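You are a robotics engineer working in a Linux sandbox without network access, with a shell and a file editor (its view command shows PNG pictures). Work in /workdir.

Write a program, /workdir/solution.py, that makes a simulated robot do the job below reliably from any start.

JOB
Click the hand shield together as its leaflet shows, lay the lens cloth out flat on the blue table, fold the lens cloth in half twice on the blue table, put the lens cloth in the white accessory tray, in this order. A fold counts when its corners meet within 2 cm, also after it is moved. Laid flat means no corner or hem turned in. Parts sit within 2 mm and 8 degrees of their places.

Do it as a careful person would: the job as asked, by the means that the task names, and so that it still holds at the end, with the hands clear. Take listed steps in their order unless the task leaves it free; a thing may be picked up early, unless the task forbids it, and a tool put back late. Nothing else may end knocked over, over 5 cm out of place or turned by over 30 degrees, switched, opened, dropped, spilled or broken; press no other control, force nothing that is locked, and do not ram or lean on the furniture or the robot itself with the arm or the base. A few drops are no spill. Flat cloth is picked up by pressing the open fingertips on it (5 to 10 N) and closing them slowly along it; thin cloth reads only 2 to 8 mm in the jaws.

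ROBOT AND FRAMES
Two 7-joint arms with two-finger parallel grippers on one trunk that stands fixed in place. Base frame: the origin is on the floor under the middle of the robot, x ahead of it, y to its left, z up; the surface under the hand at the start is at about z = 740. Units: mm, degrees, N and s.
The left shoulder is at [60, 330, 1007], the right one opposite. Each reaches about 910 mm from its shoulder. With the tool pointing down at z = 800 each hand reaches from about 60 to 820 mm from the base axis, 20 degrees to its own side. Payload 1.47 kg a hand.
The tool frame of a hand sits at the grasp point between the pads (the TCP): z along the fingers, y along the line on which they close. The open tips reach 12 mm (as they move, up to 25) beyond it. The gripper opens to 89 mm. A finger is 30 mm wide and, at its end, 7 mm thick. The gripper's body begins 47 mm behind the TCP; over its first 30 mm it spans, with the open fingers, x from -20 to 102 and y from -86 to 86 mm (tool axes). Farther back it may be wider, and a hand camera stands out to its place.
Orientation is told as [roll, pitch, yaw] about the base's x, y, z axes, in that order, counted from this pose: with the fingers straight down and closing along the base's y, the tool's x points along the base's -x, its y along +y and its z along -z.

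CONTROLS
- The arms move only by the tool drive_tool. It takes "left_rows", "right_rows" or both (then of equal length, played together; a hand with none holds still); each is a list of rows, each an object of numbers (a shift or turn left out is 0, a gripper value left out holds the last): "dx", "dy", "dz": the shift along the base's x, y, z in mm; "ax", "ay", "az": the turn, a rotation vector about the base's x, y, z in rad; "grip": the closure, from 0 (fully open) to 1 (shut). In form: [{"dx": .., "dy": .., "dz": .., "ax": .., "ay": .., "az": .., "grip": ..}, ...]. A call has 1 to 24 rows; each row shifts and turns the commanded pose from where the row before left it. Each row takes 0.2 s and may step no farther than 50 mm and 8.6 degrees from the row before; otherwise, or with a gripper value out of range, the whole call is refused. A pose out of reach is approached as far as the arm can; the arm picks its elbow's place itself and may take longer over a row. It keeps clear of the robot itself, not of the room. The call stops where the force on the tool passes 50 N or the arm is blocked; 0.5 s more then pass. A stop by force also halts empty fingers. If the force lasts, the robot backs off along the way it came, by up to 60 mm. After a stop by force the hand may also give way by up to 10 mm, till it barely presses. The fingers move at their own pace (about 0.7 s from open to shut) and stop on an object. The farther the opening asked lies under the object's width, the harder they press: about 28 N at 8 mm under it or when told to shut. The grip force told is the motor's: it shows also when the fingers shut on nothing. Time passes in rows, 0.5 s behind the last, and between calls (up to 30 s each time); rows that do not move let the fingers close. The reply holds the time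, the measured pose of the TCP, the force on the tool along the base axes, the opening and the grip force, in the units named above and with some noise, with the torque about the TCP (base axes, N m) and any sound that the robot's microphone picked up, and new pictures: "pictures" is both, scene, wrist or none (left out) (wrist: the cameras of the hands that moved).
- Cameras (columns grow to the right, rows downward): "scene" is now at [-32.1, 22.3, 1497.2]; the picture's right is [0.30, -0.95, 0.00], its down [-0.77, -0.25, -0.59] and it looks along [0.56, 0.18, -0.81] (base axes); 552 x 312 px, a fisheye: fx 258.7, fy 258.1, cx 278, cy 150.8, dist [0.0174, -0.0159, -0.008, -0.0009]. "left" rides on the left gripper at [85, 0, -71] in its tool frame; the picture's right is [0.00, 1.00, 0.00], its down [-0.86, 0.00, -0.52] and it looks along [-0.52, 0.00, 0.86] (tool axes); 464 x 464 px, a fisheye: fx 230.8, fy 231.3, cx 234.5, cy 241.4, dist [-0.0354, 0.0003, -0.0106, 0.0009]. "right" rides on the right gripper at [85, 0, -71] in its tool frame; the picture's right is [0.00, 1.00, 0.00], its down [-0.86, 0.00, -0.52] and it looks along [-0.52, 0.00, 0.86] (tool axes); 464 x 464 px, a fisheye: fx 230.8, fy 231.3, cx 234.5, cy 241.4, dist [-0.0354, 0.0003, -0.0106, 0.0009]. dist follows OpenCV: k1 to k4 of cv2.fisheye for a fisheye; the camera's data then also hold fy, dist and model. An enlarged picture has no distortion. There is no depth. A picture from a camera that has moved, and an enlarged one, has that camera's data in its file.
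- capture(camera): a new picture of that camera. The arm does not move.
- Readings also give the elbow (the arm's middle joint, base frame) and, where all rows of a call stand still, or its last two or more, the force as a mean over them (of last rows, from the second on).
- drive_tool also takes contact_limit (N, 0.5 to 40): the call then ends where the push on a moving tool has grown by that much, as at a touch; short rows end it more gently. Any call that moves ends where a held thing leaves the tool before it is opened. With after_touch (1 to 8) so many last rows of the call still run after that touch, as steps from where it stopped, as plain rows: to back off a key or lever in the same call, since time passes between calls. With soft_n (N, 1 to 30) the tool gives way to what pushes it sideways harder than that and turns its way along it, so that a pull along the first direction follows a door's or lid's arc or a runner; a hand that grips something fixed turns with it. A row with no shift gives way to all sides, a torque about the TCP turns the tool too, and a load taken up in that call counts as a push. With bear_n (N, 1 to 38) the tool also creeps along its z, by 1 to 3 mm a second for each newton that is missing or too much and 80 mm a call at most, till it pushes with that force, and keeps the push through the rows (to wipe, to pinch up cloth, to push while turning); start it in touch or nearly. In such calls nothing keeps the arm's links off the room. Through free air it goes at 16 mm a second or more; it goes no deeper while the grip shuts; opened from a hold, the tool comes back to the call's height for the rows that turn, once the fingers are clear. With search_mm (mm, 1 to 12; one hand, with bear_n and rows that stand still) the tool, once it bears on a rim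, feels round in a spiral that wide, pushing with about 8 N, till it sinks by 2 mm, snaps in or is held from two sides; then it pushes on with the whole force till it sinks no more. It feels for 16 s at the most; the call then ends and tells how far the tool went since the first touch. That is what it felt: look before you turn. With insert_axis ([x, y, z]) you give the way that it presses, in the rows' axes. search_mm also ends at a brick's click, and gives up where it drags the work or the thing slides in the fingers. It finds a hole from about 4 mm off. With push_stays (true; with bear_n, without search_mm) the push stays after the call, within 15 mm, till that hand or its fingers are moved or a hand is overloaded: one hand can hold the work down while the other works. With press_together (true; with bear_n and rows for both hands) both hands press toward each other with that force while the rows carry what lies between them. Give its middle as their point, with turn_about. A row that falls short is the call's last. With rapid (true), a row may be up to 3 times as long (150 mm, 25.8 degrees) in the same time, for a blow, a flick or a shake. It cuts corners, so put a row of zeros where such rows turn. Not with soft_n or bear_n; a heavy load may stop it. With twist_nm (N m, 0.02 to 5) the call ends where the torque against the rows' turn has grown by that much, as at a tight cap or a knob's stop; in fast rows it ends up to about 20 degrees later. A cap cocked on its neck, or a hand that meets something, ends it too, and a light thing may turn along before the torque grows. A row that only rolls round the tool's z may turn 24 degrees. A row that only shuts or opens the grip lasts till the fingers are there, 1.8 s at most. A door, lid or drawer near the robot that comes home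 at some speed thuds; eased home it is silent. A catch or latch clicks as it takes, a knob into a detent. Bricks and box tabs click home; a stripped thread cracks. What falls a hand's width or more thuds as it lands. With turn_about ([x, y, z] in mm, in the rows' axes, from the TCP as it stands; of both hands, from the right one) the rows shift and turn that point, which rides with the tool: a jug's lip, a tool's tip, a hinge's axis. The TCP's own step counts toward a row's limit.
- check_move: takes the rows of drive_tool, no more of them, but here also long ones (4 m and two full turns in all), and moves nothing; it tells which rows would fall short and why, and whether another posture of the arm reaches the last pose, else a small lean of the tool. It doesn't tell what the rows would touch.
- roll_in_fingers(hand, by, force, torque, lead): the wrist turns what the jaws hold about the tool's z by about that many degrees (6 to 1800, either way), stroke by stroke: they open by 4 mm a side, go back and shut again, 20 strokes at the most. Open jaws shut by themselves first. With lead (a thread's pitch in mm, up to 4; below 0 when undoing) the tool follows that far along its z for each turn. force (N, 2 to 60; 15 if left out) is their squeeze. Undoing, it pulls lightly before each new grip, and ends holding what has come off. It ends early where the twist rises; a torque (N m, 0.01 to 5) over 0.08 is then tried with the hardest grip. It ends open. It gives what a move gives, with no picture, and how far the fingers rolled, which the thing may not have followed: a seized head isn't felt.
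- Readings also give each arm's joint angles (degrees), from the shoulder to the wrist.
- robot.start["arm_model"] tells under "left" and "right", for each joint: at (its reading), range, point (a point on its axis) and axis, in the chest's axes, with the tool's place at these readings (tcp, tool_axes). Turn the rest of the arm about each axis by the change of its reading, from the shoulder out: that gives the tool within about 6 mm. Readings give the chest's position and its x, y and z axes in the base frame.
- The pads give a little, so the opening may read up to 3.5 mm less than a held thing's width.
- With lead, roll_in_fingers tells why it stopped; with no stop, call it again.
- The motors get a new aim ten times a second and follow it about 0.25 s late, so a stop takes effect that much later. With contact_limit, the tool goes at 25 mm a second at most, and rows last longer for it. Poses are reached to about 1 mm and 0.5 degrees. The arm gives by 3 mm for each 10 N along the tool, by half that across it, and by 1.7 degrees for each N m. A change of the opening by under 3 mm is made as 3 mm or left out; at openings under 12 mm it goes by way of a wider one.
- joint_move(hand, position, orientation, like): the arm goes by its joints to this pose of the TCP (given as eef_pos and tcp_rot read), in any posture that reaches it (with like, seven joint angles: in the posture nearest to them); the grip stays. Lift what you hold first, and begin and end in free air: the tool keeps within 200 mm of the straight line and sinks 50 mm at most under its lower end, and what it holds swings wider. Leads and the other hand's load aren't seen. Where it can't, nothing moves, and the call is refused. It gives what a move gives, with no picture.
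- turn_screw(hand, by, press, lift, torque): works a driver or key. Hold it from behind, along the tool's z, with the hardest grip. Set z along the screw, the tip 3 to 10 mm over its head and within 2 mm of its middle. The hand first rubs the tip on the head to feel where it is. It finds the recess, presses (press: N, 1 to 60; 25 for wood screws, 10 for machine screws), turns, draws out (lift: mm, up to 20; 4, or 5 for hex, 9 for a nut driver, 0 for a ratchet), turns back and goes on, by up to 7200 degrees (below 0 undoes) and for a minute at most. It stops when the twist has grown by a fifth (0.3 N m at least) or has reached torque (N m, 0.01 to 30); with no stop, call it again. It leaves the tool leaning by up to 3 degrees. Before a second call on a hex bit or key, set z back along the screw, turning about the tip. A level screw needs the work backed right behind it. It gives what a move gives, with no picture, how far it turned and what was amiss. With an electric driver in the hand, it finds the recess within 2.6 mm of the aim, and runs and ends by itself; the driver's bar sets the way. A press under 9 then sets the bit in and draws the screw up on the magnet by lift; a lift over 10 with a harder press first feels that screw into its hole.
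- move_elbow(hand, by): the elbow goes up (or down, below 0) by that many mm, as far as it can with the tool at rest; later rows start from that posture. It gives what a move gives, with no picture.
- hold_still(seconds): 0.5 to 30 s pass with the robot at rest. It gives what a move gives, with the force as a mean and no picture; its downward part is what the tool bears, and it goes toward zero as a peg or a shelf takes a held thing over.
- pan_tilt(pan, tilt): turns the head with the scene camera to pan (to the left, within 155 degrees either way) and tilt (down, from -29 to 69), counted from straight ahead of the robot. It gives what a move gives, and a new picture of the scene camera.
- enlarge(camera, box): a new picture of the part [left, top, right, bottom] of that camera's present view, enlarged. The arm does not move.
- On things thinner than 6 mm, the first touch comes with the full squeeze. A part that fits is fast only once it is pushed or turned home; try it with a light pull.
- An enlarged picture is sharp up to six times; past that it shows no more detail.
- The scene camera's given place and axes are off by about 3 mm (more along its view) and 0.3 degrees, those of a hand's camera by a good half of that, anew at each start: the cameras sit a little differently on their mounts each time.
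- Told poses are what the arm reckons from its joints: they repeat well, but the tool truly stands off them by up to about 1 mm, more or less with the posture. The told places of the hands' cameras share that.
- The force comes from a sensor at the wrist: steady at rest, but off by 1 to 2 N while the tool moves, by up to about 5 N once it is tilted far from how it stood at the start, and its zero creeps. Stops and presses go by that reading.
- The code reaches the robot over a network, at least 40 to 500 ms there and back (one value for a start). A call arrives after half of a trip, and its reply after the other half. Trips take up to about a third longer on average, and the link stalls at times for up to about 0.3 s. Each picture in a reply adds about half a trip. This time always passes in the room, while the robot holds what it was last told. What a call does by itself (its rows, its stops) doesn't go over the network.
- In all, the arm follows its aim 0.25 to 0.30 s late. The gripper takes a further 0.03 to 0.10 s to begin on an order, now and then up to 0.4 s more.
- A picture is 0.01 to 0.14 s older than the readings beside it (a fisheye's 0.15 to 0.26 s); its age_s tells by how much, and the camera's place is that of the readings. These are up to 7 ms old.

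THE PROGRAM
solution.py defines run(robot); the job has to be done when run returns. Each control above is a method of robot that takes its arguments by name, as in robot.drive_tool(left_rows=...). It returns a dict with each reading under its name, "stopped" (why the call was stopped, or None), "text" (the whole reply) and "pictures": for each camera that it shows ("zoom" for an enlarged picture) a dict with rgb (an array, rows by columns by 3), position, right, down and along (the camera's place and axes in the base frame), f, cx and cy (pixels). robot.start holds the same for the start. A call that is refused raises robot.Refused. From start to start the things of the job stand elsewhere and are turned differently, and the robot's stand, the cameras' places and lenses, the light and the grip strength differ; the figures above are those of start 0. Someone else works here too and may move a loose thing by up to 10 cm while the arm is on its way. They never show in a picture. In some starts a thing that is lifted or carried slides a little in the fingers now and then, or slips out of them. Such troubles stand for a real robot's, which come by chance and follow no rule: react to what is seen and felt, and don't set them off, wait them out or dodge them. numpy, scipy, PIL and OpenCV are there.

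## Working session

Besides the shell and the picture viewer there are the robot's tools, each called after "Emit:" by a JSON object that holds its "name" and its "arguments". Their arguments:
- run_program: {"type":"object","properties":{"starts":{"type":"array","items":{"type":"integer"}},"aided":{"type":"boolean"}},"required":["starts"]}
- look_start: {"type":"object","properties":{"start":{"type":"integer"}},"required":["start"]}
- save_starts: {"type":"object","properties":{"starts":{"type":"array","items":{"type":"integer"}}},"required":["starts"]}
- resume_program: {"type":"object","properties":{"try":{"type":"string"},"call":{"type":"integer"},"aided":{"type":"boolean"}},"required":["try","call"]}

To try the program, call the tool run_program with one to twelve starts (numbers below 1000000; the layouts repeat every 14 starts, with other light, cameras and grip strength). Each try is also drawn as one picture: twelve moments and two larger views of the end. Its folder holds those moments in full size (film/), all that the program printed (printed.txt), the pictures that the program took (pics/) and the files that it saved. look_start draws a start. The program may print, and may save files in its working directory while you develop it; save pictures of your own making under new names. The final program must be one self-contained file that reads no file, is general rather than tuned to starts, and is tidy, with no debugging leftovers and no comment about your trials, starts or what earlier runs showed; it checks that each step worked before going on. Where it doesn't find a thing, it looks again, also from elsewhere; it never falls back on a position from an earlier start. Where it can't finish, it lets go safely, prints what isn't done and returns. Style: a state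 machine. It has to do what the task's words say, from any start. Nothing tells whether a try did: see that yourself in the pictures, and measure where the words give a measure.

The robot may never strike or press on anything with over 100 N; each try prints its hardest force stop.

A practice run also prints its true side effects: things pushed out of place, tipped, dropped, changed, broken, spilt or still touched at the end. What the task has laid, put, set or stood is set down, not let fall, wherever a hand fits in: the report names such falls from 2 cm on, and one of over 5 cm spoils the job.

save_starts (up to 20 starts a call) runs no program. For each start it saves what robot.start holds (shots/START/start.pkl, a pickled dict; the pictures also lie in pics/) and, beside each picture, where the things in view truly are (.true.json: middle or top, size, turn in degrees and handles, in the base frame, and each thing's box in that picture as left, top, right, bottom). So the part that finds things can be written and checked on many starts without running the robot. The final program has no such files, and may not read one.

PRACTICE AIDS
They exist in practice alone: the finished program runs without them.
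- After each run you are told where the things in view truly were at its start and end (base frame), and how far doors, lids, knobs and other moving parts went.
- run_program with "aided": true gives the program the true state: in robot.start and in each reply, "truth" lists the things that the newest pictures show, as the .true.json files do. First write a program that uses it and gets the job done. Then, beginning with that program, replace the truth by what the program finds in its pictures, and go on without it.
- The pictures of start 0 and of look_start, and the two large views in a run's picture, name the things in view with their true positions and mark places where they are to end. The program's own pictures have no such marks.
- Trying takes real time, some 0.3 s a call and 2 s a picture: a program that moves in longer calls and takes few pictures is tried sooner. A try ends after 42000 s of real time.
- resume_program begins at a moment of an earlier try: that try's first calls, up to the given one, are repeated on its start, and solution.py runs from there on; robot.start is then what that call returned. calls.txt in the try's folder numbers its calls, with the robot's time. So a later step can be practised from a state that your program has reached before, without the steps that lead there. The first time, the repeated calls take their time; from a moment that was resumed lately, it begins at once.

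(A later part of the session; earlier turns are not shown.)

View /workdir/pics/m.png

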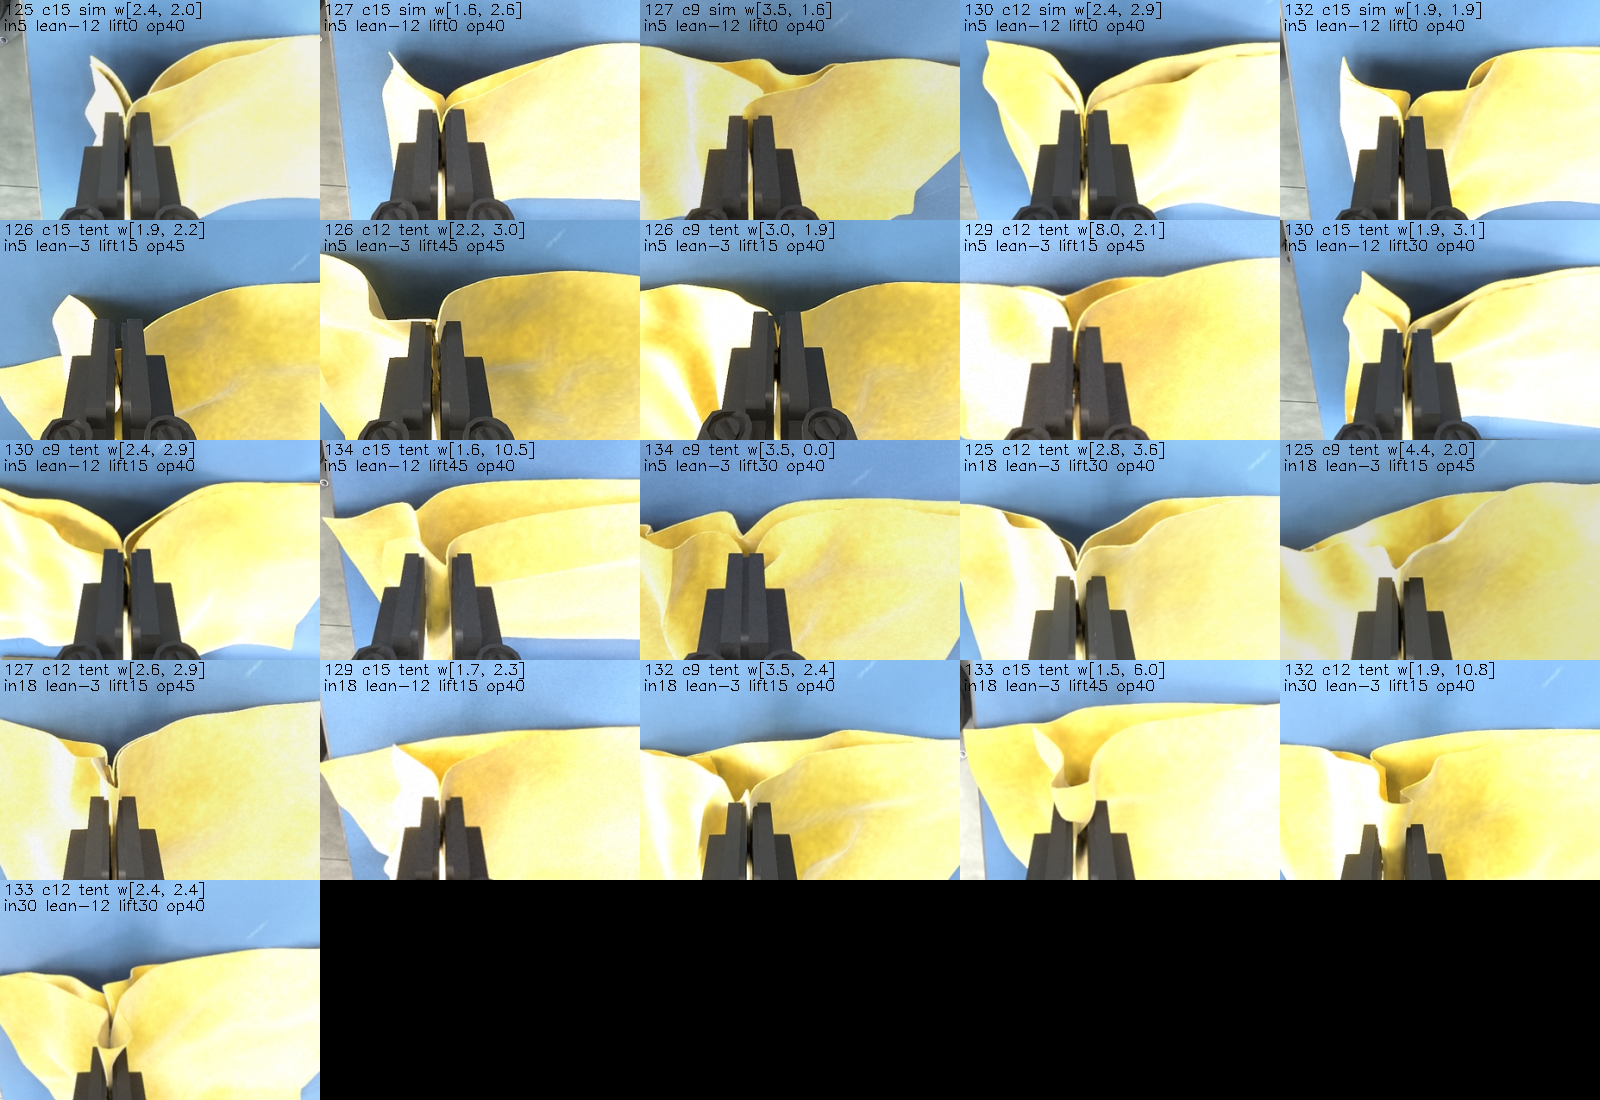

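```bash
cd /workdir; ls dev | head -150; wc -l dev/core.py dev/vis.py dev/asm.py dev/cloth0.py dev/tray.py dev/cloth.py dev/top.py dev/dbg.py dev/e25.py; cat dev/mk.sh
```

```text
a1.py
asm.py
asm_029.py
asm_only_032.py
base.py
c2.sh
cal.py
chk.py
cl.py
cl.sh
cl2.py
cl3.py
clear.py
cloth.py
cloth0.py
cloth0_037.py
cloth0_038.py
cloth_038.py
core.py
core_029.py
core_037.py
core_old.py
dbg.py
e1.py
e10.py
e11.py
e12.py
e13.py
e14.py
e15.py
e16.py
e17.py
e18.py
e2.py
e20.py
e21.py
e22.py
e23.py
e24.py
e25.py
e3.py
e4.py
e5.py
e6.py
e7.py
e8.py
e9.py
edges.py
f2.py
fake.py
flow.py
fold.py
fold_037.py
home_in.txt
ident.py
ids.py
lg.sh
mk.sh
mont.py
off.py
ov.py
pv.py
sh2.py
shape.py
sv.py
sv2.py
t1.py
t10.py
t11.py
t12.py
t13.py
t2.py
t20.py
t21.py
t22.py
t3.py
t4.py
t5.py
t6.py
t7.py
t8.py
t9.py
top.py
top_asm.py
tray.py
v1.py
v10.py
v11.py
v12.py
v13.py
v14.py
v15.py
v16.py
v17.py
v18.py
v19.py
v2.py
v20.py
v21.py
v22.py
v23.py
v24.py
v25.py
v26.py
v27.py
v28.py
v29.py
v3.py
v30.py
v31.py
v32.py
v33.py
v34.py
v35.py
v36.py
v4.py
v40.py
v41.py
v42.py
v43.py
v5.py
v6.py
v7.py
v8.py
v9.py
vis.py
vis_029.py
   414 dev/core.py
   245 dev/vis.py
   387 dev/asm.py
   274 dev/cloth0.py
    94 dev/tray.py
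   354 dev/cloth.py
   215 dev/top.py
   109 dev/dbg.py
    49 dev/e25.py
  2141 total
#!/bin/bash
# mk.sh [dev files...] : whole program, then the dev hooks and drivers
cd /workdir/dev; cat core.py vis.py asm.py cloth0.py tray.py cloth.py top.py "$@" > ../solution.py; python3 -m py_compile ../solution.py; date
```

```bash
cd /workdir; cat dev/core.py dev/top.py
```

```text
import math
from collections import Counter
from contextlib import suppress
from enum import Enum

import cv2
import numpy as np
from scipy import interpolate, ndimage, optimize
from scipy.spatial.transform import Rotation

DOWN = np.diag([-1.0, 1.0, -1.0])
UP = np.array([0.0, 0.0, 1.0])
CAMERA_IN_TOOL = np.array([85.0, 0.0, -71.0])
STILL = [{}, {}]
TABLE = 740.0


class Trouble(Exception):
    """A step did not work."""


class Slip(Trouble):
    """What a hand held has left it."""


# ---------------------------------------------------------------- geometry

def unit(v):
    v = np.asarray(v, float)
    return v / max(np.linalg.norm(v), 1e-9)


def length(v):
    return float(np.linalg.norm(v))


def at(xy, z):
    return np.array([xy[0], xy[1], z], float)


def heading(degrees):
    return np.array([math.cos(math.radians(degrees)), math.sin(math.radians(degrees))])


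def bearing(v):
    return math.degrees(math.atan2(v[1], v[0]))


def wrap(degrees, period=360.0):
    return (degrees + period / 2) % period - period / 2


def turn(axis, degrees):
    return Rotation.from_rotvec(unit(axis) * math.radians(degrees)).as_matrix()


def rotvec(matrix):
    return Rotation.from_matrix(matrix).as_rotvec()


def tool(yaw, lean=0.0, toward=0.0):
    """Fingers down, turned by yaw, then leant so that they point toward a bearing."""
    return turn(at(heading(toward - 90), 0), lean) @ turn(UP, yaw) @ DOWN


def frame(along, closing):
    """The tool's axes from the way the fingers point and the line on which they close."""
    z = unit(along)
    y = unit(closing - z * np.dot(closing, z))
    return np.column_stack([np.cross(y, z), y, z])


def angles_of(axes):
    return [float(a) for a in Rotation.from_matrix(axes @ DOWN.T).as_euler("xyz", degrees=True)]


def grip_for(opening):
    return float(np.clip(1 - opening / 88.8, 0, 1))


class Pose:
    """Where a thing is: its origin and its axes."""

    def __init__(self, origin, axes=np.eye(3)):
        self.origin, self.axes = np.array(origin, float), axes

    @property
    def yaw(self):
        return bearing(self.axes[:, 0])

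    @property
    def tilt(self):
        return math.degrees(math.acos(np.clip(self.axes[2, 2], -1, 1)))

    def __call__(self, points):
        return self.origin + np.asarray(points, float) @ self.axes.T

    def __matmul__(self, other):
        return Pose(self(other.origin), self.axes @ other.axes)

    def inverse(self):
        return Pose(-self.origin @ self.axes, self.axes.T)

    def nudged(self, by):
        """Shifted (mm) and turned (degrees) along its own axes."""
        return self @ Pose(by[:3], Rotation.from_rotvec(by[3:], degrees=True).as_matrix())


def level(xy, z, yaw):
    return Pose(at(xy, z), turn(UP, yaw))


# ---------------------------------------------------------------- cameras

def project(pic, points):
    d = np.asarray(points, float) - pic["position"]
    x, y, z = d @ pic["right"], d @ pic["down"], d @ pic["along"]
    if pic.get("model") == "fisheye":
        r = np.maximum(np.hypot(x, y), 1e-9)
        t = np.arctan2(r, z)
        s = t * np.polyval(np.r_[pic["dist"][::-1], 1], t * t) / r
    else:
        s = 1 / np.maximum(z, 1e-6)
    return np.stack([pic["cx"] + pic["f"] * x * s, pic["cy"] + pic.get("fy", pic["f"]) * y * s], -1)


def rays(pic, pixels):
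    pixels = np.asarray(pixels, float)
    x = (pixels[..., 0] - pic["cx"]) / pic["f"]
    y = (pixels[..., 1] - pic["cy"]) / pic.get("fy", pic["f"])
    z = np.ones_like(x)
    if pic.get("model") == "fisheye":
        r = np.maximum(np.hypot(x, y), 1e-9)
        t = r.copy()
        for _ in range(8):
            t = r / np.polyval(np.r_[pic["dist"][::-1], 1], np.minimum(t, 1.5) ** 2)
        x, y, z = x * np.sin(t) / r, y * np.sin(t) / r, np.cos(t)
    d = x[..., None] * pic["right"] + y[..., None] * pic["down"] + z[..., None] * pic["along"]
    return d / np.linalg.norm(d, axis=-1, keepdims=True)


def on_plane(pic, pixels, z):
    d = rays(pic, pixels)
    return pic["position"] + d * ((z - pic["position"][2]) / d[..., 2])[..., None]


def mounted(pic, hand):
    """A hand camera's data with the tool at this pose."""
    return dict(pic, position=hand(CAMERA_IN_TOOL), right=hand.axes[:, 1],
                down=hand.axes @ [-0.856, 0, -0.517], along=hand.axes @ [-0.517, 0, 0.856])


def box_round(pic, points):
    """The part of the picture that holds these points."""
    pixels = project(pic, points)
    height, width = pic["rgb"].shape[:2]
    low = np.clip(pixels.min(0), 0, [width - 20, height - 20])
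    high = np.clip(pixels.max(0), low + 20, [width, height])
    return [int(low[0]), int(low[1]), int(high[0]), int(high[1])]


def square(centre, half, z):
    return np.array([[centre[0] + a * half, centre[1] + b * half, z] for a in (-1, 0, 1) for b in (-1, 0, 1)])


class Plan:
    """A picture redrawn on a level plane as seen from above: rows run along x, columns along y."""

    def __init__(self, pic, centre, half, z, step=1.0):
        self.pic, self.z, self.step = pic, z, step
        half = np.broadcast_to(half, 2)
        self.origin = np.asarray(centre[:2], float) - half
        i, j = np.mgrid[:int(2 * half[0] / step) + 1, :int(2 * half[1] / step) + 1]
        self.x, self.y = self.origin[0] + i * step, self.origin[1] + j * step
        pixels = project(pic, np.dstack([self.x, self.y, np.full(i.shape, z)])).astype(np.float32)
        height, width = pic["rgb"].shape[:2]
        self.seen = (pixels >= 0).all(2) & (pixels[..., 0] <= width - 1) & (pixels[..., 1] <= height - 1)
        self.rgb = cv2.remap(np.ascontiguousarray(pic["rgb"]), pixels[..., 0], pixels[..., 1], cv2.INTER_LINEAR)

    def place(self, cells):
        """Base x, y of (column, row) cells."""
        return self.origin + np.asarray(cells, float)[..., ::-1] * self.step

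    def cell(self, xy):
        return ((np.asarray(xy, float)[..., :2] - self.origin) / self.step)[..., ::-1]


# ---------------------------------------------------------------- arms

class Kinematics:
    """The arm's own model: where the tool is for given joints, and the reverse."""

    def __init__(self, model, chest, chest_axes):
        axes = np.array(chest_axes, float).T
        self.zero = np.radians(model["at"])
        self.limits = np.radians(model["range"])
        self.points = np.array(model["point"]) @ axes.T + chest
        self.axes = np.array([unit(axes @ a) for a in model["axis"]])
        self.tcp = axes @ model["tcp"] + chest
        self.tool = axes @ np.array(model["tool_axes"]).T
        self.shoulder = self.points[0]

    def forward(self, joints):
        spin, shift = np.eye(3), np.zeros(3)
        points, axes = [], []
        turns = Rotation.from_rotvec(self.axes * (joints - self.zero)[:, None]).as_matrix()
        for point, axis, step in zip(self.points, self.axes, turns):
            points.append(spin @ point + shift)
            axes.append(spin @ axis)
            shift = shift + spin @ (point - step @ point)
            spin = spin @ step
        return spin @ self.tcp + shift, spin @ self.tool, np.array(points), np.array(axes)

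    def solve(self, position, axes, seed):
        """Joints near the seed that reach the pose, or None."""
        joints = np.array(seed, float)
        for _ in range(60):
            p, r, points, joint_axes = self.forward(joints)
            error = np.r_[(position - p) / 300, rotvec(axes @ r.T)]
            if length(error) < 1e-3:
                return joints
            jacobian = np.vstack([np.cross(joint_axes, p - points).T / 300, joint_axes.T])
            step = jacobian.T @ np.linalg.solve(jacobian @ jacobian.T + 2e-3 * np.eye(6), error)
            joints = joints + step * min(1, 0.4 / max(np.abs(step).max(), 1e-9))
        return None

    def margin(self, joints):
        """Degrees left to the nearest joint limit or to the stretched elbow."""
        room = np.minimum(joints - self.limits[:, 0], self.limits[:, 1] - joints)
        return float(min(np.degrees(room).min(), np.degrees(joints[3]) - 22))

    def posture(self, position, axes):
        """Elbow-up joints for the pose, or None."""
        reach = position - self.shoulder
        first = math.radians(bearing(reach)) * self.axes[0][2]
        best = None
        for last in (-2.0, 0.0, 2.0):
            joints = self.solve(position, axes, [first, 0.3, 0, 1.7, 0, 1.2, last])
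            if joints is not None:
                joints[6] = wrap(joints[6], 2 * math.pi)
                cost = abs(joints[2]) + abs(joints[4])
                if self.margin(joints) > 0 and (best is None or cost < best[0]):
                    best = cost, joints
        return None if best is None else best[1]

    def ease(self, hand):
        """The margin of the joints with the tool at this pose."""
        joints = self.posture(hand.origin, hand.axes)
        return -1.0 if joints is None else self.margin(joints)


class Arm:
    """One arm with its camera. It keeps track of the commanded pose, from which drive_tool's rows count."""

    def __init__(self, rig, name):
        start = rig.robot.start
        self.rig, self.name, self.side = rig, name, 1 if name == "left" else -1
        self.model = Kinematics(start["arm_model"][name], np.array(start["chest position"]), start["chest axes"])
        self.lens, self.eye, self.gains = None, CAMERA_IN_TOOL, np.ones(3)
        self.sync()

    def reading(self, key):
        return self.rig.last[f"{self.name}_{key}"]

    @property
    def position(self):
        return np.array(self.reading("eef_pos"), float)

    @property
    def axes(self):
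        return Rotation.from_euler("xyz", self.reading("tcp_rot"), degrees=True).as_matrix() @ DOWN

    @property
    def pose(self):
        return Pose(self.position, self.axes)

    @property
    def joints(self):
        return np.radians(self.reading("joint angles"))

    @property
    def opening(self):
        return float(self.reading("grip_width"))

    @property
    def force(self):
        return np.array(self.reading("wrist_force"), float)

    @property
    def torque(self):
        return 1000 * np.array(self.reading("torque"), float)

    def holds(self, width):
        return abs(self.opening - width) < 4.5 and self.reading("grasp_force") > 6

    @property
    def loaded(self):
        return self.opening > 15 and self.reading("grasp_force") > 6

    def sync(self):
        self.aim, self.aim_axes = self.position, self.axes

    def rows(self, position=None, axes=None, opening=None, speed=240.0, count=None):
        """Rows for a straight move from the commanded pose, which is moved on to its end."""
        position = self.aim if position is None else np.asarray(position, float)
        axes = self.aim_axes if axes is None else axes
        shift, spin = position - self.aim, rotvec(axes @ self.aim_axes.T)
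        count = count or max(1, math.ceil(length(shift) / (0.2 * speed)), math.ceil(length(spin) / 0.145))
        row = dict(zip(("dx", "dy", "dz", "ax", "ay", "az"), map(float, np.r_[shift, spin] / count)))
        if opening is not None:
            row["grip"] = grip_for(opening)
        self.aim, self.aim_axes = position.copy(), axes
        return [dict(row) for _ in range(count)]

    def drive(self, rows, **options):
        return self.rig.drive({self: rows}, **options)

    def move(self, position=None, axes=None, opening=None, speed=240.0, **options):
        return self.drive(self.rows(position, axes, opening, speed), **options)

    def home_in(self, goal):
        """Correct the command until the readings show the goal, along the tool's x."""
        for _ in range(3):
            way = goal.axes[:, 0]
            miss = (goal.origin - self.position) @ way
            if abs(miss) < 0.6:
                return
            self.drive(self.rows(self.aim + 0.7 * miss * way) + STILL)

    def feel(self, position, limit=4.0):
        """Move slowly; tells whether the tool touched something on the way."""
        return bool(self.move(position, speed=25, contact_limit=limit)["stopped"])

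    def travel(self, position, axes, opening=None):
        """Go through free air to a pose, by the joints where a straight move would wind up the wrist."""
        position = np.asarray(position, float)
        goal = self.model.posture(position, axes)
        if goal is None:
            raise Trouble(f"the {self.name} hand does not reach {np.round(position)}")
        if np.abs(goal - self.joints)[[2, 4]].max() > 1.2 or not self.passable(position, axes):
            self.move(at(self.aim, max(self.aim[2], 910)))
            self.aim, self.aim_axes = at(position, max(position[2], 910)), axes
            self.rig.call([self], "joint_move", hand=self.name, position=self.aim.tolist(),
                          orientation=angles_of(axes), like=np.degrees(goal).tolist())
            self.sync()
        self.drive(self.rows(position, axes, opening) + STILL)

    def passable(self, position, axes):
        """Whether the joints keep off their limits on the straight way to a pose."""
        joints, spin = self.joints, rotvec(axes @ self.aim_axes.T)
        count = max(1, math.ceil(length(position - self.aim) / 120), math.ceil(length(spin) / 0.5))
        for s in np.arange(1, count + 1) / count:
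            joints = self.model.solve(self.aim + s * (position - self.aim),
                                      Rotation.from_rotvec(s * spin).as_matrix() @ self.aim_axes, joints)
            if joints is None or self.model.margin(joints) < 3:
                return False
        return True

    def park(self):
        self.travel([330, 480 * self.side, 1020], tool(180))

    def look(self, points=None):
        """A picture of the hand's camera, enlarged round the points if there are any."""
        if points is None:
            pic = self.rig.capture(self.name)
        else:
            pic = self.rig.enlarge(self.name, box_round(mounted(self.lens, self.pose), points))
        return dict(pic, position=self.pose(self.eye), rgb=np.minimum(pic["rgb"] * self.gains, 255).astype(np.uint8))


class Rig:
    """The robot with its two arms and its latest readings."""

    def __init__(self, robot):
        self.robot, self.last, self.snapped = robot, robot.start, False
        self.arms = self.left, self.right = Arm(self, "left"), Arm(self, "right")

    def note(self, reply):
        self.last = {**self.last, **reply}
        self.snapped |= "snap" in reply["text"]
        return reply

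    def call(self, arms, control, **arguments):
        """Use a control that moves these arms."""
        try:
            return self.note(getattr(self.robot, control)(**arguments))
        except self.robot.Refused as refusal:
            for arm in arms:
                arm.sync()
            raise Trouble(str(refusal)) from refusal

    def drive(self, plan, **options):
        """Play rows for one or both arms. Any stop but an expected touch is a Trouble."""
        count = max(len(rows) for rows in plan.values())
        plan = {arm: rows + [{}] * (count - len(rows)) for arm, rows in plan.items()}
        for first in range(0, count, 24):
            part = {f"{arm.name}_rows": rows[first:first + 24] for arm, rows in plan.items()}
            reply = self.call(plan, "drive_tool", **part, **options)
            if reply["stopped"]:
                break
        for arm in plan:
            if reply["stopped"] or "bear_n" in options or length(arm.aim - arm.position) > 12 + length(arm.force):
                arm.sync()
        if reply["stopped"] and not ("contact_limit" in options and "changed by" in reply["stopped"]):
            raise (Slip if "left the tool" in reply["stopped"] else Trouble)(reply["stopped"])
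        return reply

    def capture(self, camera):
        return self.robot.capture(camera=camera)["pictures"][camera]

    def enlarge(self, camera, box):
        return self.robot.enlarge(camera=camera, box=box)["pictures"]["zoom"]


# ---------------------------------------------------------------- the job

SHIELD_STATES = "PREPARE SURVEY_BOARD FIND_PART STAND_GRIP_UP PICK_PART LINE_UP SEAT_PART CHECK_PART CLEAR_HANDS".split()
CLOTH_STATES = "JUDGE_CLOTH SPREAD_CLOTH LAY_BACK TURN_CLOTH SLIDE_CLOTH FOLD_ONCE FOLD_AGAIN STOW_CLOTH FREE_CLOTH".split()
State = Enum("State", SHIELD_STATES + ["MAKE_ROOM"] + CLOTH_STATES + ["RETURN_TRAY", "WITHDRAW", "DONE"])
CLOTH_STEPS = ("lay the lens cloth out flat", "fold it in half", "fold it in half again", "put it in the tray")
PATIENCE = 2600.0


class Job:
    """The state machine. Each state is the method of its name, which gives the next state or raises a Trouble."""

    def __init__(self, robot):
        self.rig = Rig(robot)
        self.shield = self.tray = self.cloth = None
        self.troubles = Counter()
        self.tries = self.rounds = self.slides = self.cloth_steps = 0
        self.passes, self.open_corner = [], None

    def run(self):
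        state = State.PREPARE
        while state is not State.DONE:
            try:
                state = getattr(self, state.name.lower())()
            except (Trouble, self.rig.robot.Refused) as trouble:
                print(f"{state.name}: {trouble}")
                self.troubles[state] += 1
                state = self.recover(state)
        undone = self.undone()
        print("Not done: " + "; ".join(undone) if undone else "The job is done.")

    def recover(self, state):
        """The state that follows a trouble."""
        if state.name in SHIELD_STATES:
            if self.troubles.total() > 14:
                return State.WITHDRAW
            if state is State.PREPARE:
                return state
            again = state in (State.LINE_UP, State.SEAT_PART) and self.shield.holding and not self.rig.snapped
            return State.LINE_UP if again and self.tries < 3 else State.CLEAR_HANDS
        if state.name in CLOTH_STATES:
            lost = max(self.troubles[State.JUDGE_CLOTH], self.troubles[State.FREE_CLOTH]) > 5
            return State.RETURN_TRAY if lost else State.FREE_CLOTH
        if self.troubles[state] < 3:
            return state
        return {State.MAKE_ROOM: State.RETURN_TRAY, State.RETURN_TRAY: State.WITHDRAW, State.WITHDRAW: State.DONE}[state]

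    def undone(self):
        steps = [f"put in the {part.model.name}" for part in (self.shield.todo if self.shield else PARTS)]
        steps += CLOTH_STEPS[self.cloth_steps:]
        if self.tray and self.tray.home and not self.tray.stands_at(self.tray.home):
            steps.append("put the tray back")
        return steps

    # ---- the hand shield

    def prepare(self):
        for arm in self.rig.arms:
            calibrate(arm)
        self.shield = Shield(self.rig)
        self.shield.helper.park()
        return State.SURVEY_BOARD

    def survey_board(self):
        if self.troubles.total() >= 9:
            return State.WITHDRAW
        self.shield.survey()
        self.shield.check()
        return self.next_part()

    def next_part(self):
        return State.FIND_PART if self.shield.todo else State.MAKE_ROOM

    def find_part(self):
        self.shield.find()
        return State.STAND_GRIP_UP if self.shield.part.model is GRIP and self.shield.found.tilt > 45 else State.PICK_PART

    def stand_grip_up(self):
        self.shield.stand_up()
        return State.SURVEY_BOARD

    def pick_part(self):
        self.tries = 0
        return State.SEAT_PART if self.shield.pick() else State.LINE_UP

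    def line_up(self):
        tries, self.tries = self.tries, 3
        if not self.shield.size_up():
            raise Trouble("the part has slid in the fingers")
        self.shield.line_up()
        self.tries = tries + 1
        self.shield.enter()
        return State.SEAT_PART

    def seat_part(self):
        self.shield.seat()
        return State.CHECK_PART

    def check_part(self):
        if not self.shield.check():
            raise Trouble("the part does not sit in its place")
        return self.next_part()

    def clear_hands(self):
        shield = self.shield
        for arm in (shield.arm, shield.helper):
            if arm.loaded and not self.rig.snapped and not (arm is shield.arm and shield.helper.loaded):
                shield.put_back(arm)
            elif arm.position[2] < 1000:
                shield.let_go(arm)
            if arm is shield.helper or shield.helper.loaded:
                arm.park()
        return State.SURVEY_BOARD

    # ---- the lens cloth

    def make_room(self):
        rig = self.rig
        rig.right.park()
        if self.cloth is None:
            zone = Zone(rig.left, self.shield.outline)
            self.tray = Tray(rig, zone)
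            self.cloth = Cloth(rig, zone, self.tray)
        self.tray.slide_to(self.tray.aside)
        return State.JUDGE_CLOTH

    def judge_cloth(self):
        """Look at the cloth and choose what brings it nearer to lying flat."""
        cloth, self.cloth_steps = self.cloth, 0
        if self.rig.last["t"] > PATIENCE:
            return State.RETURN_TRAY
        cloth.survey()
        cloth.slack = min(len(self.passes), 4)
        self.troubles[State.JUDGE_CLOTH] = self.troubles[State.FREE_CLOTH] = 0
        if cloth.spread_out and not cloth.placed and self.slides < 4:
            return State.SLIDE_CLOTH
        self.slides = 0
        if cloth.flat:
            self.cloth_steps = 1
            return State.FOLD_ONCE
        if not cloth.spread_out or len(self.passes) >= 6:
            return State.SPREAD_CLOTH
        laid = [State.LAY_BACK] * (1 if cloth.side_turned_in else 2)
        return State.TURN_CLOTH if self.passes[-len(laid):] == laid else State.LAY_BACK

    def spread_cloth(self):
        toward, self.open_corner = self.open_corner, None
        self.rounds, self.passes = self.rounds + 1, []
        self.cloth.trail(self.rounds % 2 == 0, toward)
        self.cloth.take_tail()
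        self.cloth.take_next_corner()
        self.cloth.spread()
        return State.JUDGE_CLOTH

    def lay_back(self):
        self.passes.append(State.LAY_BACK)
        self.cloth.lay_back(dab=self.passes[-2:] == 2 * [State.LAY_BACK])
        return State.JUDGE_CLOTH

    def turn_cloth(self):
        self.passes.append(State.TURN_CLOTH)
        self.cloth.turn_round()
        return State.JUDGE_CLOTH

    def slide_cloth(self):
        self.slides += 1
        self.cloth.slide()
        return State.JUDGE_CLOTH

    def fold_once(self):
        self.passes = []
        self.cloth.fold_once()
        self.open_corner = 135
        self.cloth.survey()
        if not self.cloth.halved:
            raise Trouble("the halves do not lie on each other")
        self.cloth_steps = 2
        return State.FOLD_AGAIN

    def fold_again(self):
        self.cloth.fold_again()
        self.tray.slide_to(self.tray.aside)
        self.cloth.survey()
        if not self.cloth.quartered:
            raise Trouble("the quarters do not lie on each other")
        self.cloth_steps = 3
        return State.STOW_CLOTH

    def stow_cloth(self):
        self.cloth.stow()
        self.open_corner = -45
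        if not self.cloth.stowed:
            raise Trouble("the cloth does not lie folded in the tray")
        self.cloth_steps = 4
        return State.RETURN_TRAY

    def free_cloth(self):
        self.cloth.set_down()
        return State.JUDGE_CLOTH

    def return_tray(self):
        if self.tray and self.tray.home:
            self.tray.slide_to(self.tray.home)
        return State.WITHDRAW

    def withdraw(self):
        for arm in self.rig.arms:
            if arm.position[2] < TABLE + 120:
                arm.drive(arm.rows(opening=min(arm.opening + 12, 88)) + arm.rows(arm.aim + 90 * UP))
            arm.park()
        return State.DONE


def run(robot):
    Job(robot).run()
```

```bash
cd /workdir; cat dev/vis.py
```

```text
# ---------------------------------------------------------------- finding rigid things

def shades(rgb):
    return np.moveaxis(cv2.GaussianBlur(rgb.astype(np.float32), (0, 0), 0.6), 2, 0)


def cyan(rgb):
    r, g, b = shades(rgb)
    return (g + b) / 2 - r


def green(rgb):
    r, g, b = shades(rgb)
    return np.minimum(g - r, 1.5 * (g - b))


def amber(rgb):
    """Yellow, also where it is overexposed to white."""
    r, g, b = shades(rgb)
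    return np.maximum(np.minimum(r, g) - b, 2.5 * (np.minimum(r, g) - 195))


def not_red(rgb):
    r, g, _ = shades(rgb)
    return np.minimum(g - r, 0)


def dull(rgb):
    r, g, _ = shades(rgb)
    return g - 1.5 * r


def black(rgb):
    return -shades(rgb).max(0)


def red(rgb):
    r, g, b = shades(rgb)
    return r > 1.4 * np.maximum(g, b) + 5


def colours(pic, points):
    """Red, green and blue where the picture shows these points."""
    pixels = project(pic, points)
    return [ndimage.map_coordinates(shade, pixels.T[::-1], order=1) for shade in shades(pic["rgb"])]


def biggest(mask):
    labels, count = ndimage.label(mask)
    return labels == 1 + np.bincount(labels.ravel())[1:].argmax() if count else mask


def hull(mask):
    """The mask with its dents and holes filled."""
    points = cv2.findNonZero(mask.astype(np.uint8))
    return mask if points is None else cv2.fillConvexPoly(mask.astype(np.uint8), cv2.convexHull(points), 1) > 0


def oblong(plan, mask):
    """The corners of the smallest oblong round a mask of the plan."""
    return plan.place(cv2.boxPoints(cv2.minAreaRect(cv2.findNonZero(mask.astype(np.uint8)))))


def block(x, y, z, bevel=0.0):
    """The corners of a box with these spans, its edges cut back by bevel."""
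    corners = np.array([[a, b, c] for a in x for b in y for c in z], float)
    inward = np.sign(corners.mean(0) - corners) * bevel
    return np.concatenate([corners + inward * (1 - keep) for keep in np.eye(3)]) if bevel else corners


def slab(long, wide, low, high):
    return block((-long / 2, long / 2), (-wide / 2, wide / 2), (low, high))


def edge(a, b, outward, spacing=1.5):
    """Samples along a straight edge, as rows of point, direction and outward vector."""
    a, b = np.array(a, float), np.array(b, float)
    count = max(1, int(length(b - a) / spacing))
    return np.array([[a + (k + 0.5) / count * (b - a), unit(b - a), outward] for k in range(count)], float)


def edge_marks(pic, image, edges, pose, reach):
    """Where the image falls most steeply across each edge sample: pixels, normals and the fall."""
    here = project(pic, pose(edges[:, 0]))
    along, outward = (project(pic, pose(edges[:, 0] + 0.1 * edges[:, k])) - here for k in (1, 2))
    normal = along[:, ::-1] * [-1, 1] / np.maximum(np.linalg.norm(along, axis=1), 1e-9)[:, None]
    normal *= np.sign((normal * outward).sum(1))[:, None]
    steps = np.arange(-reach - 2, reach + 2.01, 0.25)
    spots = here[:, None] + steps[:, None] * normal[:, None]
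    profile = ndimage.map_coordinates(image, [spots[..., 1], spots[..., 0]], order=1, mode="nearest")
    fall = -4 * ndimage.gaussian_filter1d(profile, 2.5, order=1, mode="nearest")[:, 8:-8]
    return here + steps[8:-8][fall.argmax(1), None] * normal, normal, fall.max(1)


def align(views, edges_of, pose, free, reaches, least=3.0):
    """Move a model's edges onto those in the (picture, image) views: the pose, and the share that fits."""
    def moved(values):
        by = np.zeros(6)
        by[list(free)] = values
        return pose.nudged(by)

    def misses(values):
        trial = moved(values)
        return strong * np.concatenate([((project(pic, trial(edges[:, 0])) - pixels) * normal).sum(1)
                                        for pic, edges, pixels, normal, _ in marks])

    for reach in reaches:
        marks = []
        for pic, image in views:
            edges = edges_of(pic, pose)
            marks.append((pic, edges, *edge_marks(pic, image, edges, pose, reach)))
        strong = np.concatenate([mark[4] > least for mark in marks])
        found = optimize.least_squares(lambda values: np.r_[misses(values), 0.02 * values], np.zeros(len(free)),
                                       loss="cauchy", f_scale=reach / 5, max_nfev=20)
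        pose = moved(found.x)
    return pose, float(np.mean(strong & (np.abs(found.fun[:len(strong)]) < reaches[-1] / 2)))


class Model:
    """A rigid thing made of convex blocks, with the shade that sets it off from its surroundings."""

    def __init__(self, name, shade, blocks, gap=0.0):
        self.name, self.shade, self.blocks, self.gap = name, shade, blocks, gap
        self.size = np.concatenate(blocks).max(0) * [2, 2, 1]

    def edges(self, pic, pose):
        """Samples of the outline that this camera sees."""
        eye = pose.inverse()(pic["position"])
        view = frame(-eye, np.cross(eye, [0.3, 1, 0.1]))
        def flatten(points):
            local = (points - eye) @ view
            return (100 * local[..., :2] / local[..., 2:]).astype(np.float32)
        outlines = [corners[cv2.convexHull(flatten(corners), returnPoints=False).ravel()] for corners in self.blocks]
        samples = []
        for outline in outlines:
            others = [flatten(other) for other in outlines if other is not outline]
            for a, b in zip(outline, np.roll(outline, 1, 0)):
                outward = unit(np.cross(a - eye, b - eye))
                samples += [s for s in edge(a, b, outward * np.sign(outward @ (a - outline.mean(0))))
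                            if abs(s[0, 0]) >= self.gap / 2
                            and all(cv2.pointPolygonTest(other, flatten(s[0]).tolist(), True) < -0.3 for other in others)]
        return np.array(samples)

    def fit(self, pic, pose, free=(0, 1, 5), reaches=(8, 4, 2, 1.5), front=np.inf):
        """The pose and the share of the outline that fits; with front, of so many mm at the +x end alone."""
        def edges_of(view, trial):
            edges = self.edges(view, trial)
            return edges[edges[:, 0, 0] > self.size[0] / 2 - front]
        scale = pic["f"] / length(pic["position"] - pose.origin)
        return align([(pic, self.shade(pic["rgb"]))], edges_of, pose, free, [max(2, r * scale) for r in reaches])

    def stances(self, guess):
        """The ways in which it may rest at a guessed place, each with the freedoms that this leaves."""
        yield guess, (0, 1, 5)

    def locate(self, pic, *guesses):
        """The best fit near the guesses. A tilted, raised or sunken pose is taken only where it fits clearly better."""
        fits = []
        resting = [(*self.fit(pic, stance, free, (11, 7, 3, 1.5)), free) for guess in guesses for stance, free in self.stances(guess)]
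        for pose, share, free in sorted(resting, key=lambda fit: -fit[1])[:2]:
            best = share
            for nearer in (0, 16, -14):
                if best > 0.85:
                    break
                start = Pose(pose.origin + nearer * unit(pic["position"] - pose.origin), pose.axes)
                loose, loose_share = self.fit(pic, self.fit(pic, start, free, (9, 4))[0], range(6), (4, 3, 2, 1.5))
                if loose_share > best + 0.08:
                    best, found = loose_share, Pose(loose.origin - 2 * unit(pic["position"] - loose.origin), loose.axes)
            if best > share and max((pose.inverse() @ found).tilt, abs(found.origin[2] - pose.origin[2])) > (3 if best > 0.9 else 6):
                pose = found
            fits.append((best - 0.08 * (best > share), pose, best))
        return max(fits, key=lambda fit: fit[0])[1:]

    def guesses(self, plan, allowed, count=3):
        """The level poses at which the plan shows this thing's oblong best."""
        image = self.shade(plan.rgb)
        middle = (np.array(image.shape[::-1]) - 1) / 2
        best, best_yaw = np.zeros(image.shape), np.zeros(image.shape)
        for yaw in range(0, 180, 6):
            spin = cv2.getRotationMatrix2D(tuple(middle), -yaw, 1)
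            turned = cv2.warpAffine(image, spin, image.shape[::-1], borderMode=cv2.BORDER_REPLICATE)
            sides = []
            for axis in (0, 1):
                half, span = round(self.size[axis] / 2 / plan.step), round(0.9 * self.size[1 - axis] / plan.step)
                slope = np.clip(ndimage.gaussian_filter1d(turned, 0.8, axis, order=1), -15, 15)
                sides += [np.roll(ndimage.uniform_filter1d(ndimage.maximum_filter1d(s * slope, 4, axis), span, 1 - axis), s * half, axis)
                          for s in (-1, 1)]
            score = cv2.warpAffine(np.mean(sides, 0) + np.min(sides, 0), spin, image.shape[::-1], flags=cv2.WARP_INVERSE_MAP)
            best_yaw[score > best] = yaw
            best = np.maximum(best, score)
        best = ndimage.gaussian_filter(best, 1.0) * (allowed & plan.seen)
        poses = []
        for _ in range(count):
            cell = np.unravel_index(best.argmax(), best.shape)
            if best[cell] < 4:
                break
            poses.append(level([plan.x[cell], plan.y[cell]], plan.z - self.size[2], best_yaw[cell]))
            best[np.hypot(plan.x - plan.x[cell], plan.y - plan.y[cell]) < 35] = 0
        return poses


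class GripModel(Model):
    """The grip has a foot at one end, and may have fallen on its side."""

    def stances(self, guess):
        for yaw in (guess.yaw, guess.yaw + 180):
            upright = level(guess.origin, guess.origin[2], yaw)
            yield upright, (0, 1, 5)
            for roll in (90, -90):
                for middle in (12, 30):
                    yield upright.nudged([0, 0, 14, roll, 0, 0]).nudged([0, 0, -middle, 0, 0, 0]), (0, 2, 4)


def calibrate(arm):
    """Find the hand camera's true place from how it sees the open fingers, and its colour cast from the grey gripper."""
    half = arm.opening / 2
    edges = np.concatenate([e for s in (-1, 1) for e in (
        edge([15, s * (half + 7.29), -2], [15, s * (half + 7.29), 9], [0, s, 0], 0.6),
        edge([14, s * (half + 3.5), 12.55], [14, s * (half + 6), 12.55], UP, 0.2),
        edge([-11, s * half, 11.98], [11, s * half, 11.98], UP, 1),
        edge([-15.06, s * half, -12], [-15.06, s * half, 7], [-1, 0, 0], 1))])
    arm.lens, views = arm.rig.capture(arm.name), []
    for box in ([95, 270, 175, 350], [294, 270, 374, 350]):
        pic = mounted(arm.rig.enlarge(arm.name, box), Pose(np.zeros(3)))
        views.append((pic, -60 * np.log(shades(pic["rgb"]).max(0) + 20)))
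    guesses = [(np.zeros(3), 40)] + [(corner, 14) for corner in block((-1, 2), (-1.2, 1.2), (-3.5, 0.5))]
    fingers, share = max((align(views, lambda pic, pose: edges, Pose(guess), (0, 1, 2), (reach, 8, 4, 2), 1.5) for guess, reach in guesses),
                         key=lambda fit: fit[1])
    if share > 0.28 and length(fingers.origin) < 9:
        arm.eye = CAMERA_IN_TOOL - fingers.origin + [0.35, 0.1, -2.2]
    body = arm.lens["rgb"][395:440, 150:320].reshape(-1, 3)
    grey = body[body.max(1) < 250].sum(0) + 1.0
    arm.gains = np.minimum(grey.max() / grey, 1.5)


CLEAR = Model("clear cover glass", cyan, [slab(108.4, 51.4, 0, 3)])
FILTER = Model("dark green filter glass", green, [slab(108, 51, 2.5, 3)])
RETAINER = Model("yellow retainer", amber, [slab(108.3, 51.3, 0, 12)])
GRIP = GripModel("black grip", black, [block((-55, 55), (-14, 14), (20, 42), 4.5), block((15, 55), (-14.2, 14.2), (0, 20)),
                                       block((-32, -20), (-6, 6), (0, 20))])
HOLDER = Model("window holder", not_red, [slab(115.2, 58.2, 18.2, 18.5)], gap=40)
SHELL = Model("red shell", lambda rgb: -not_red(rgb), [slab(259, 204, 28.5, 29)])
SOCKET = Model("grip socket", dull, [slab(47.2, 35.2, 0, 9.5)])
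```

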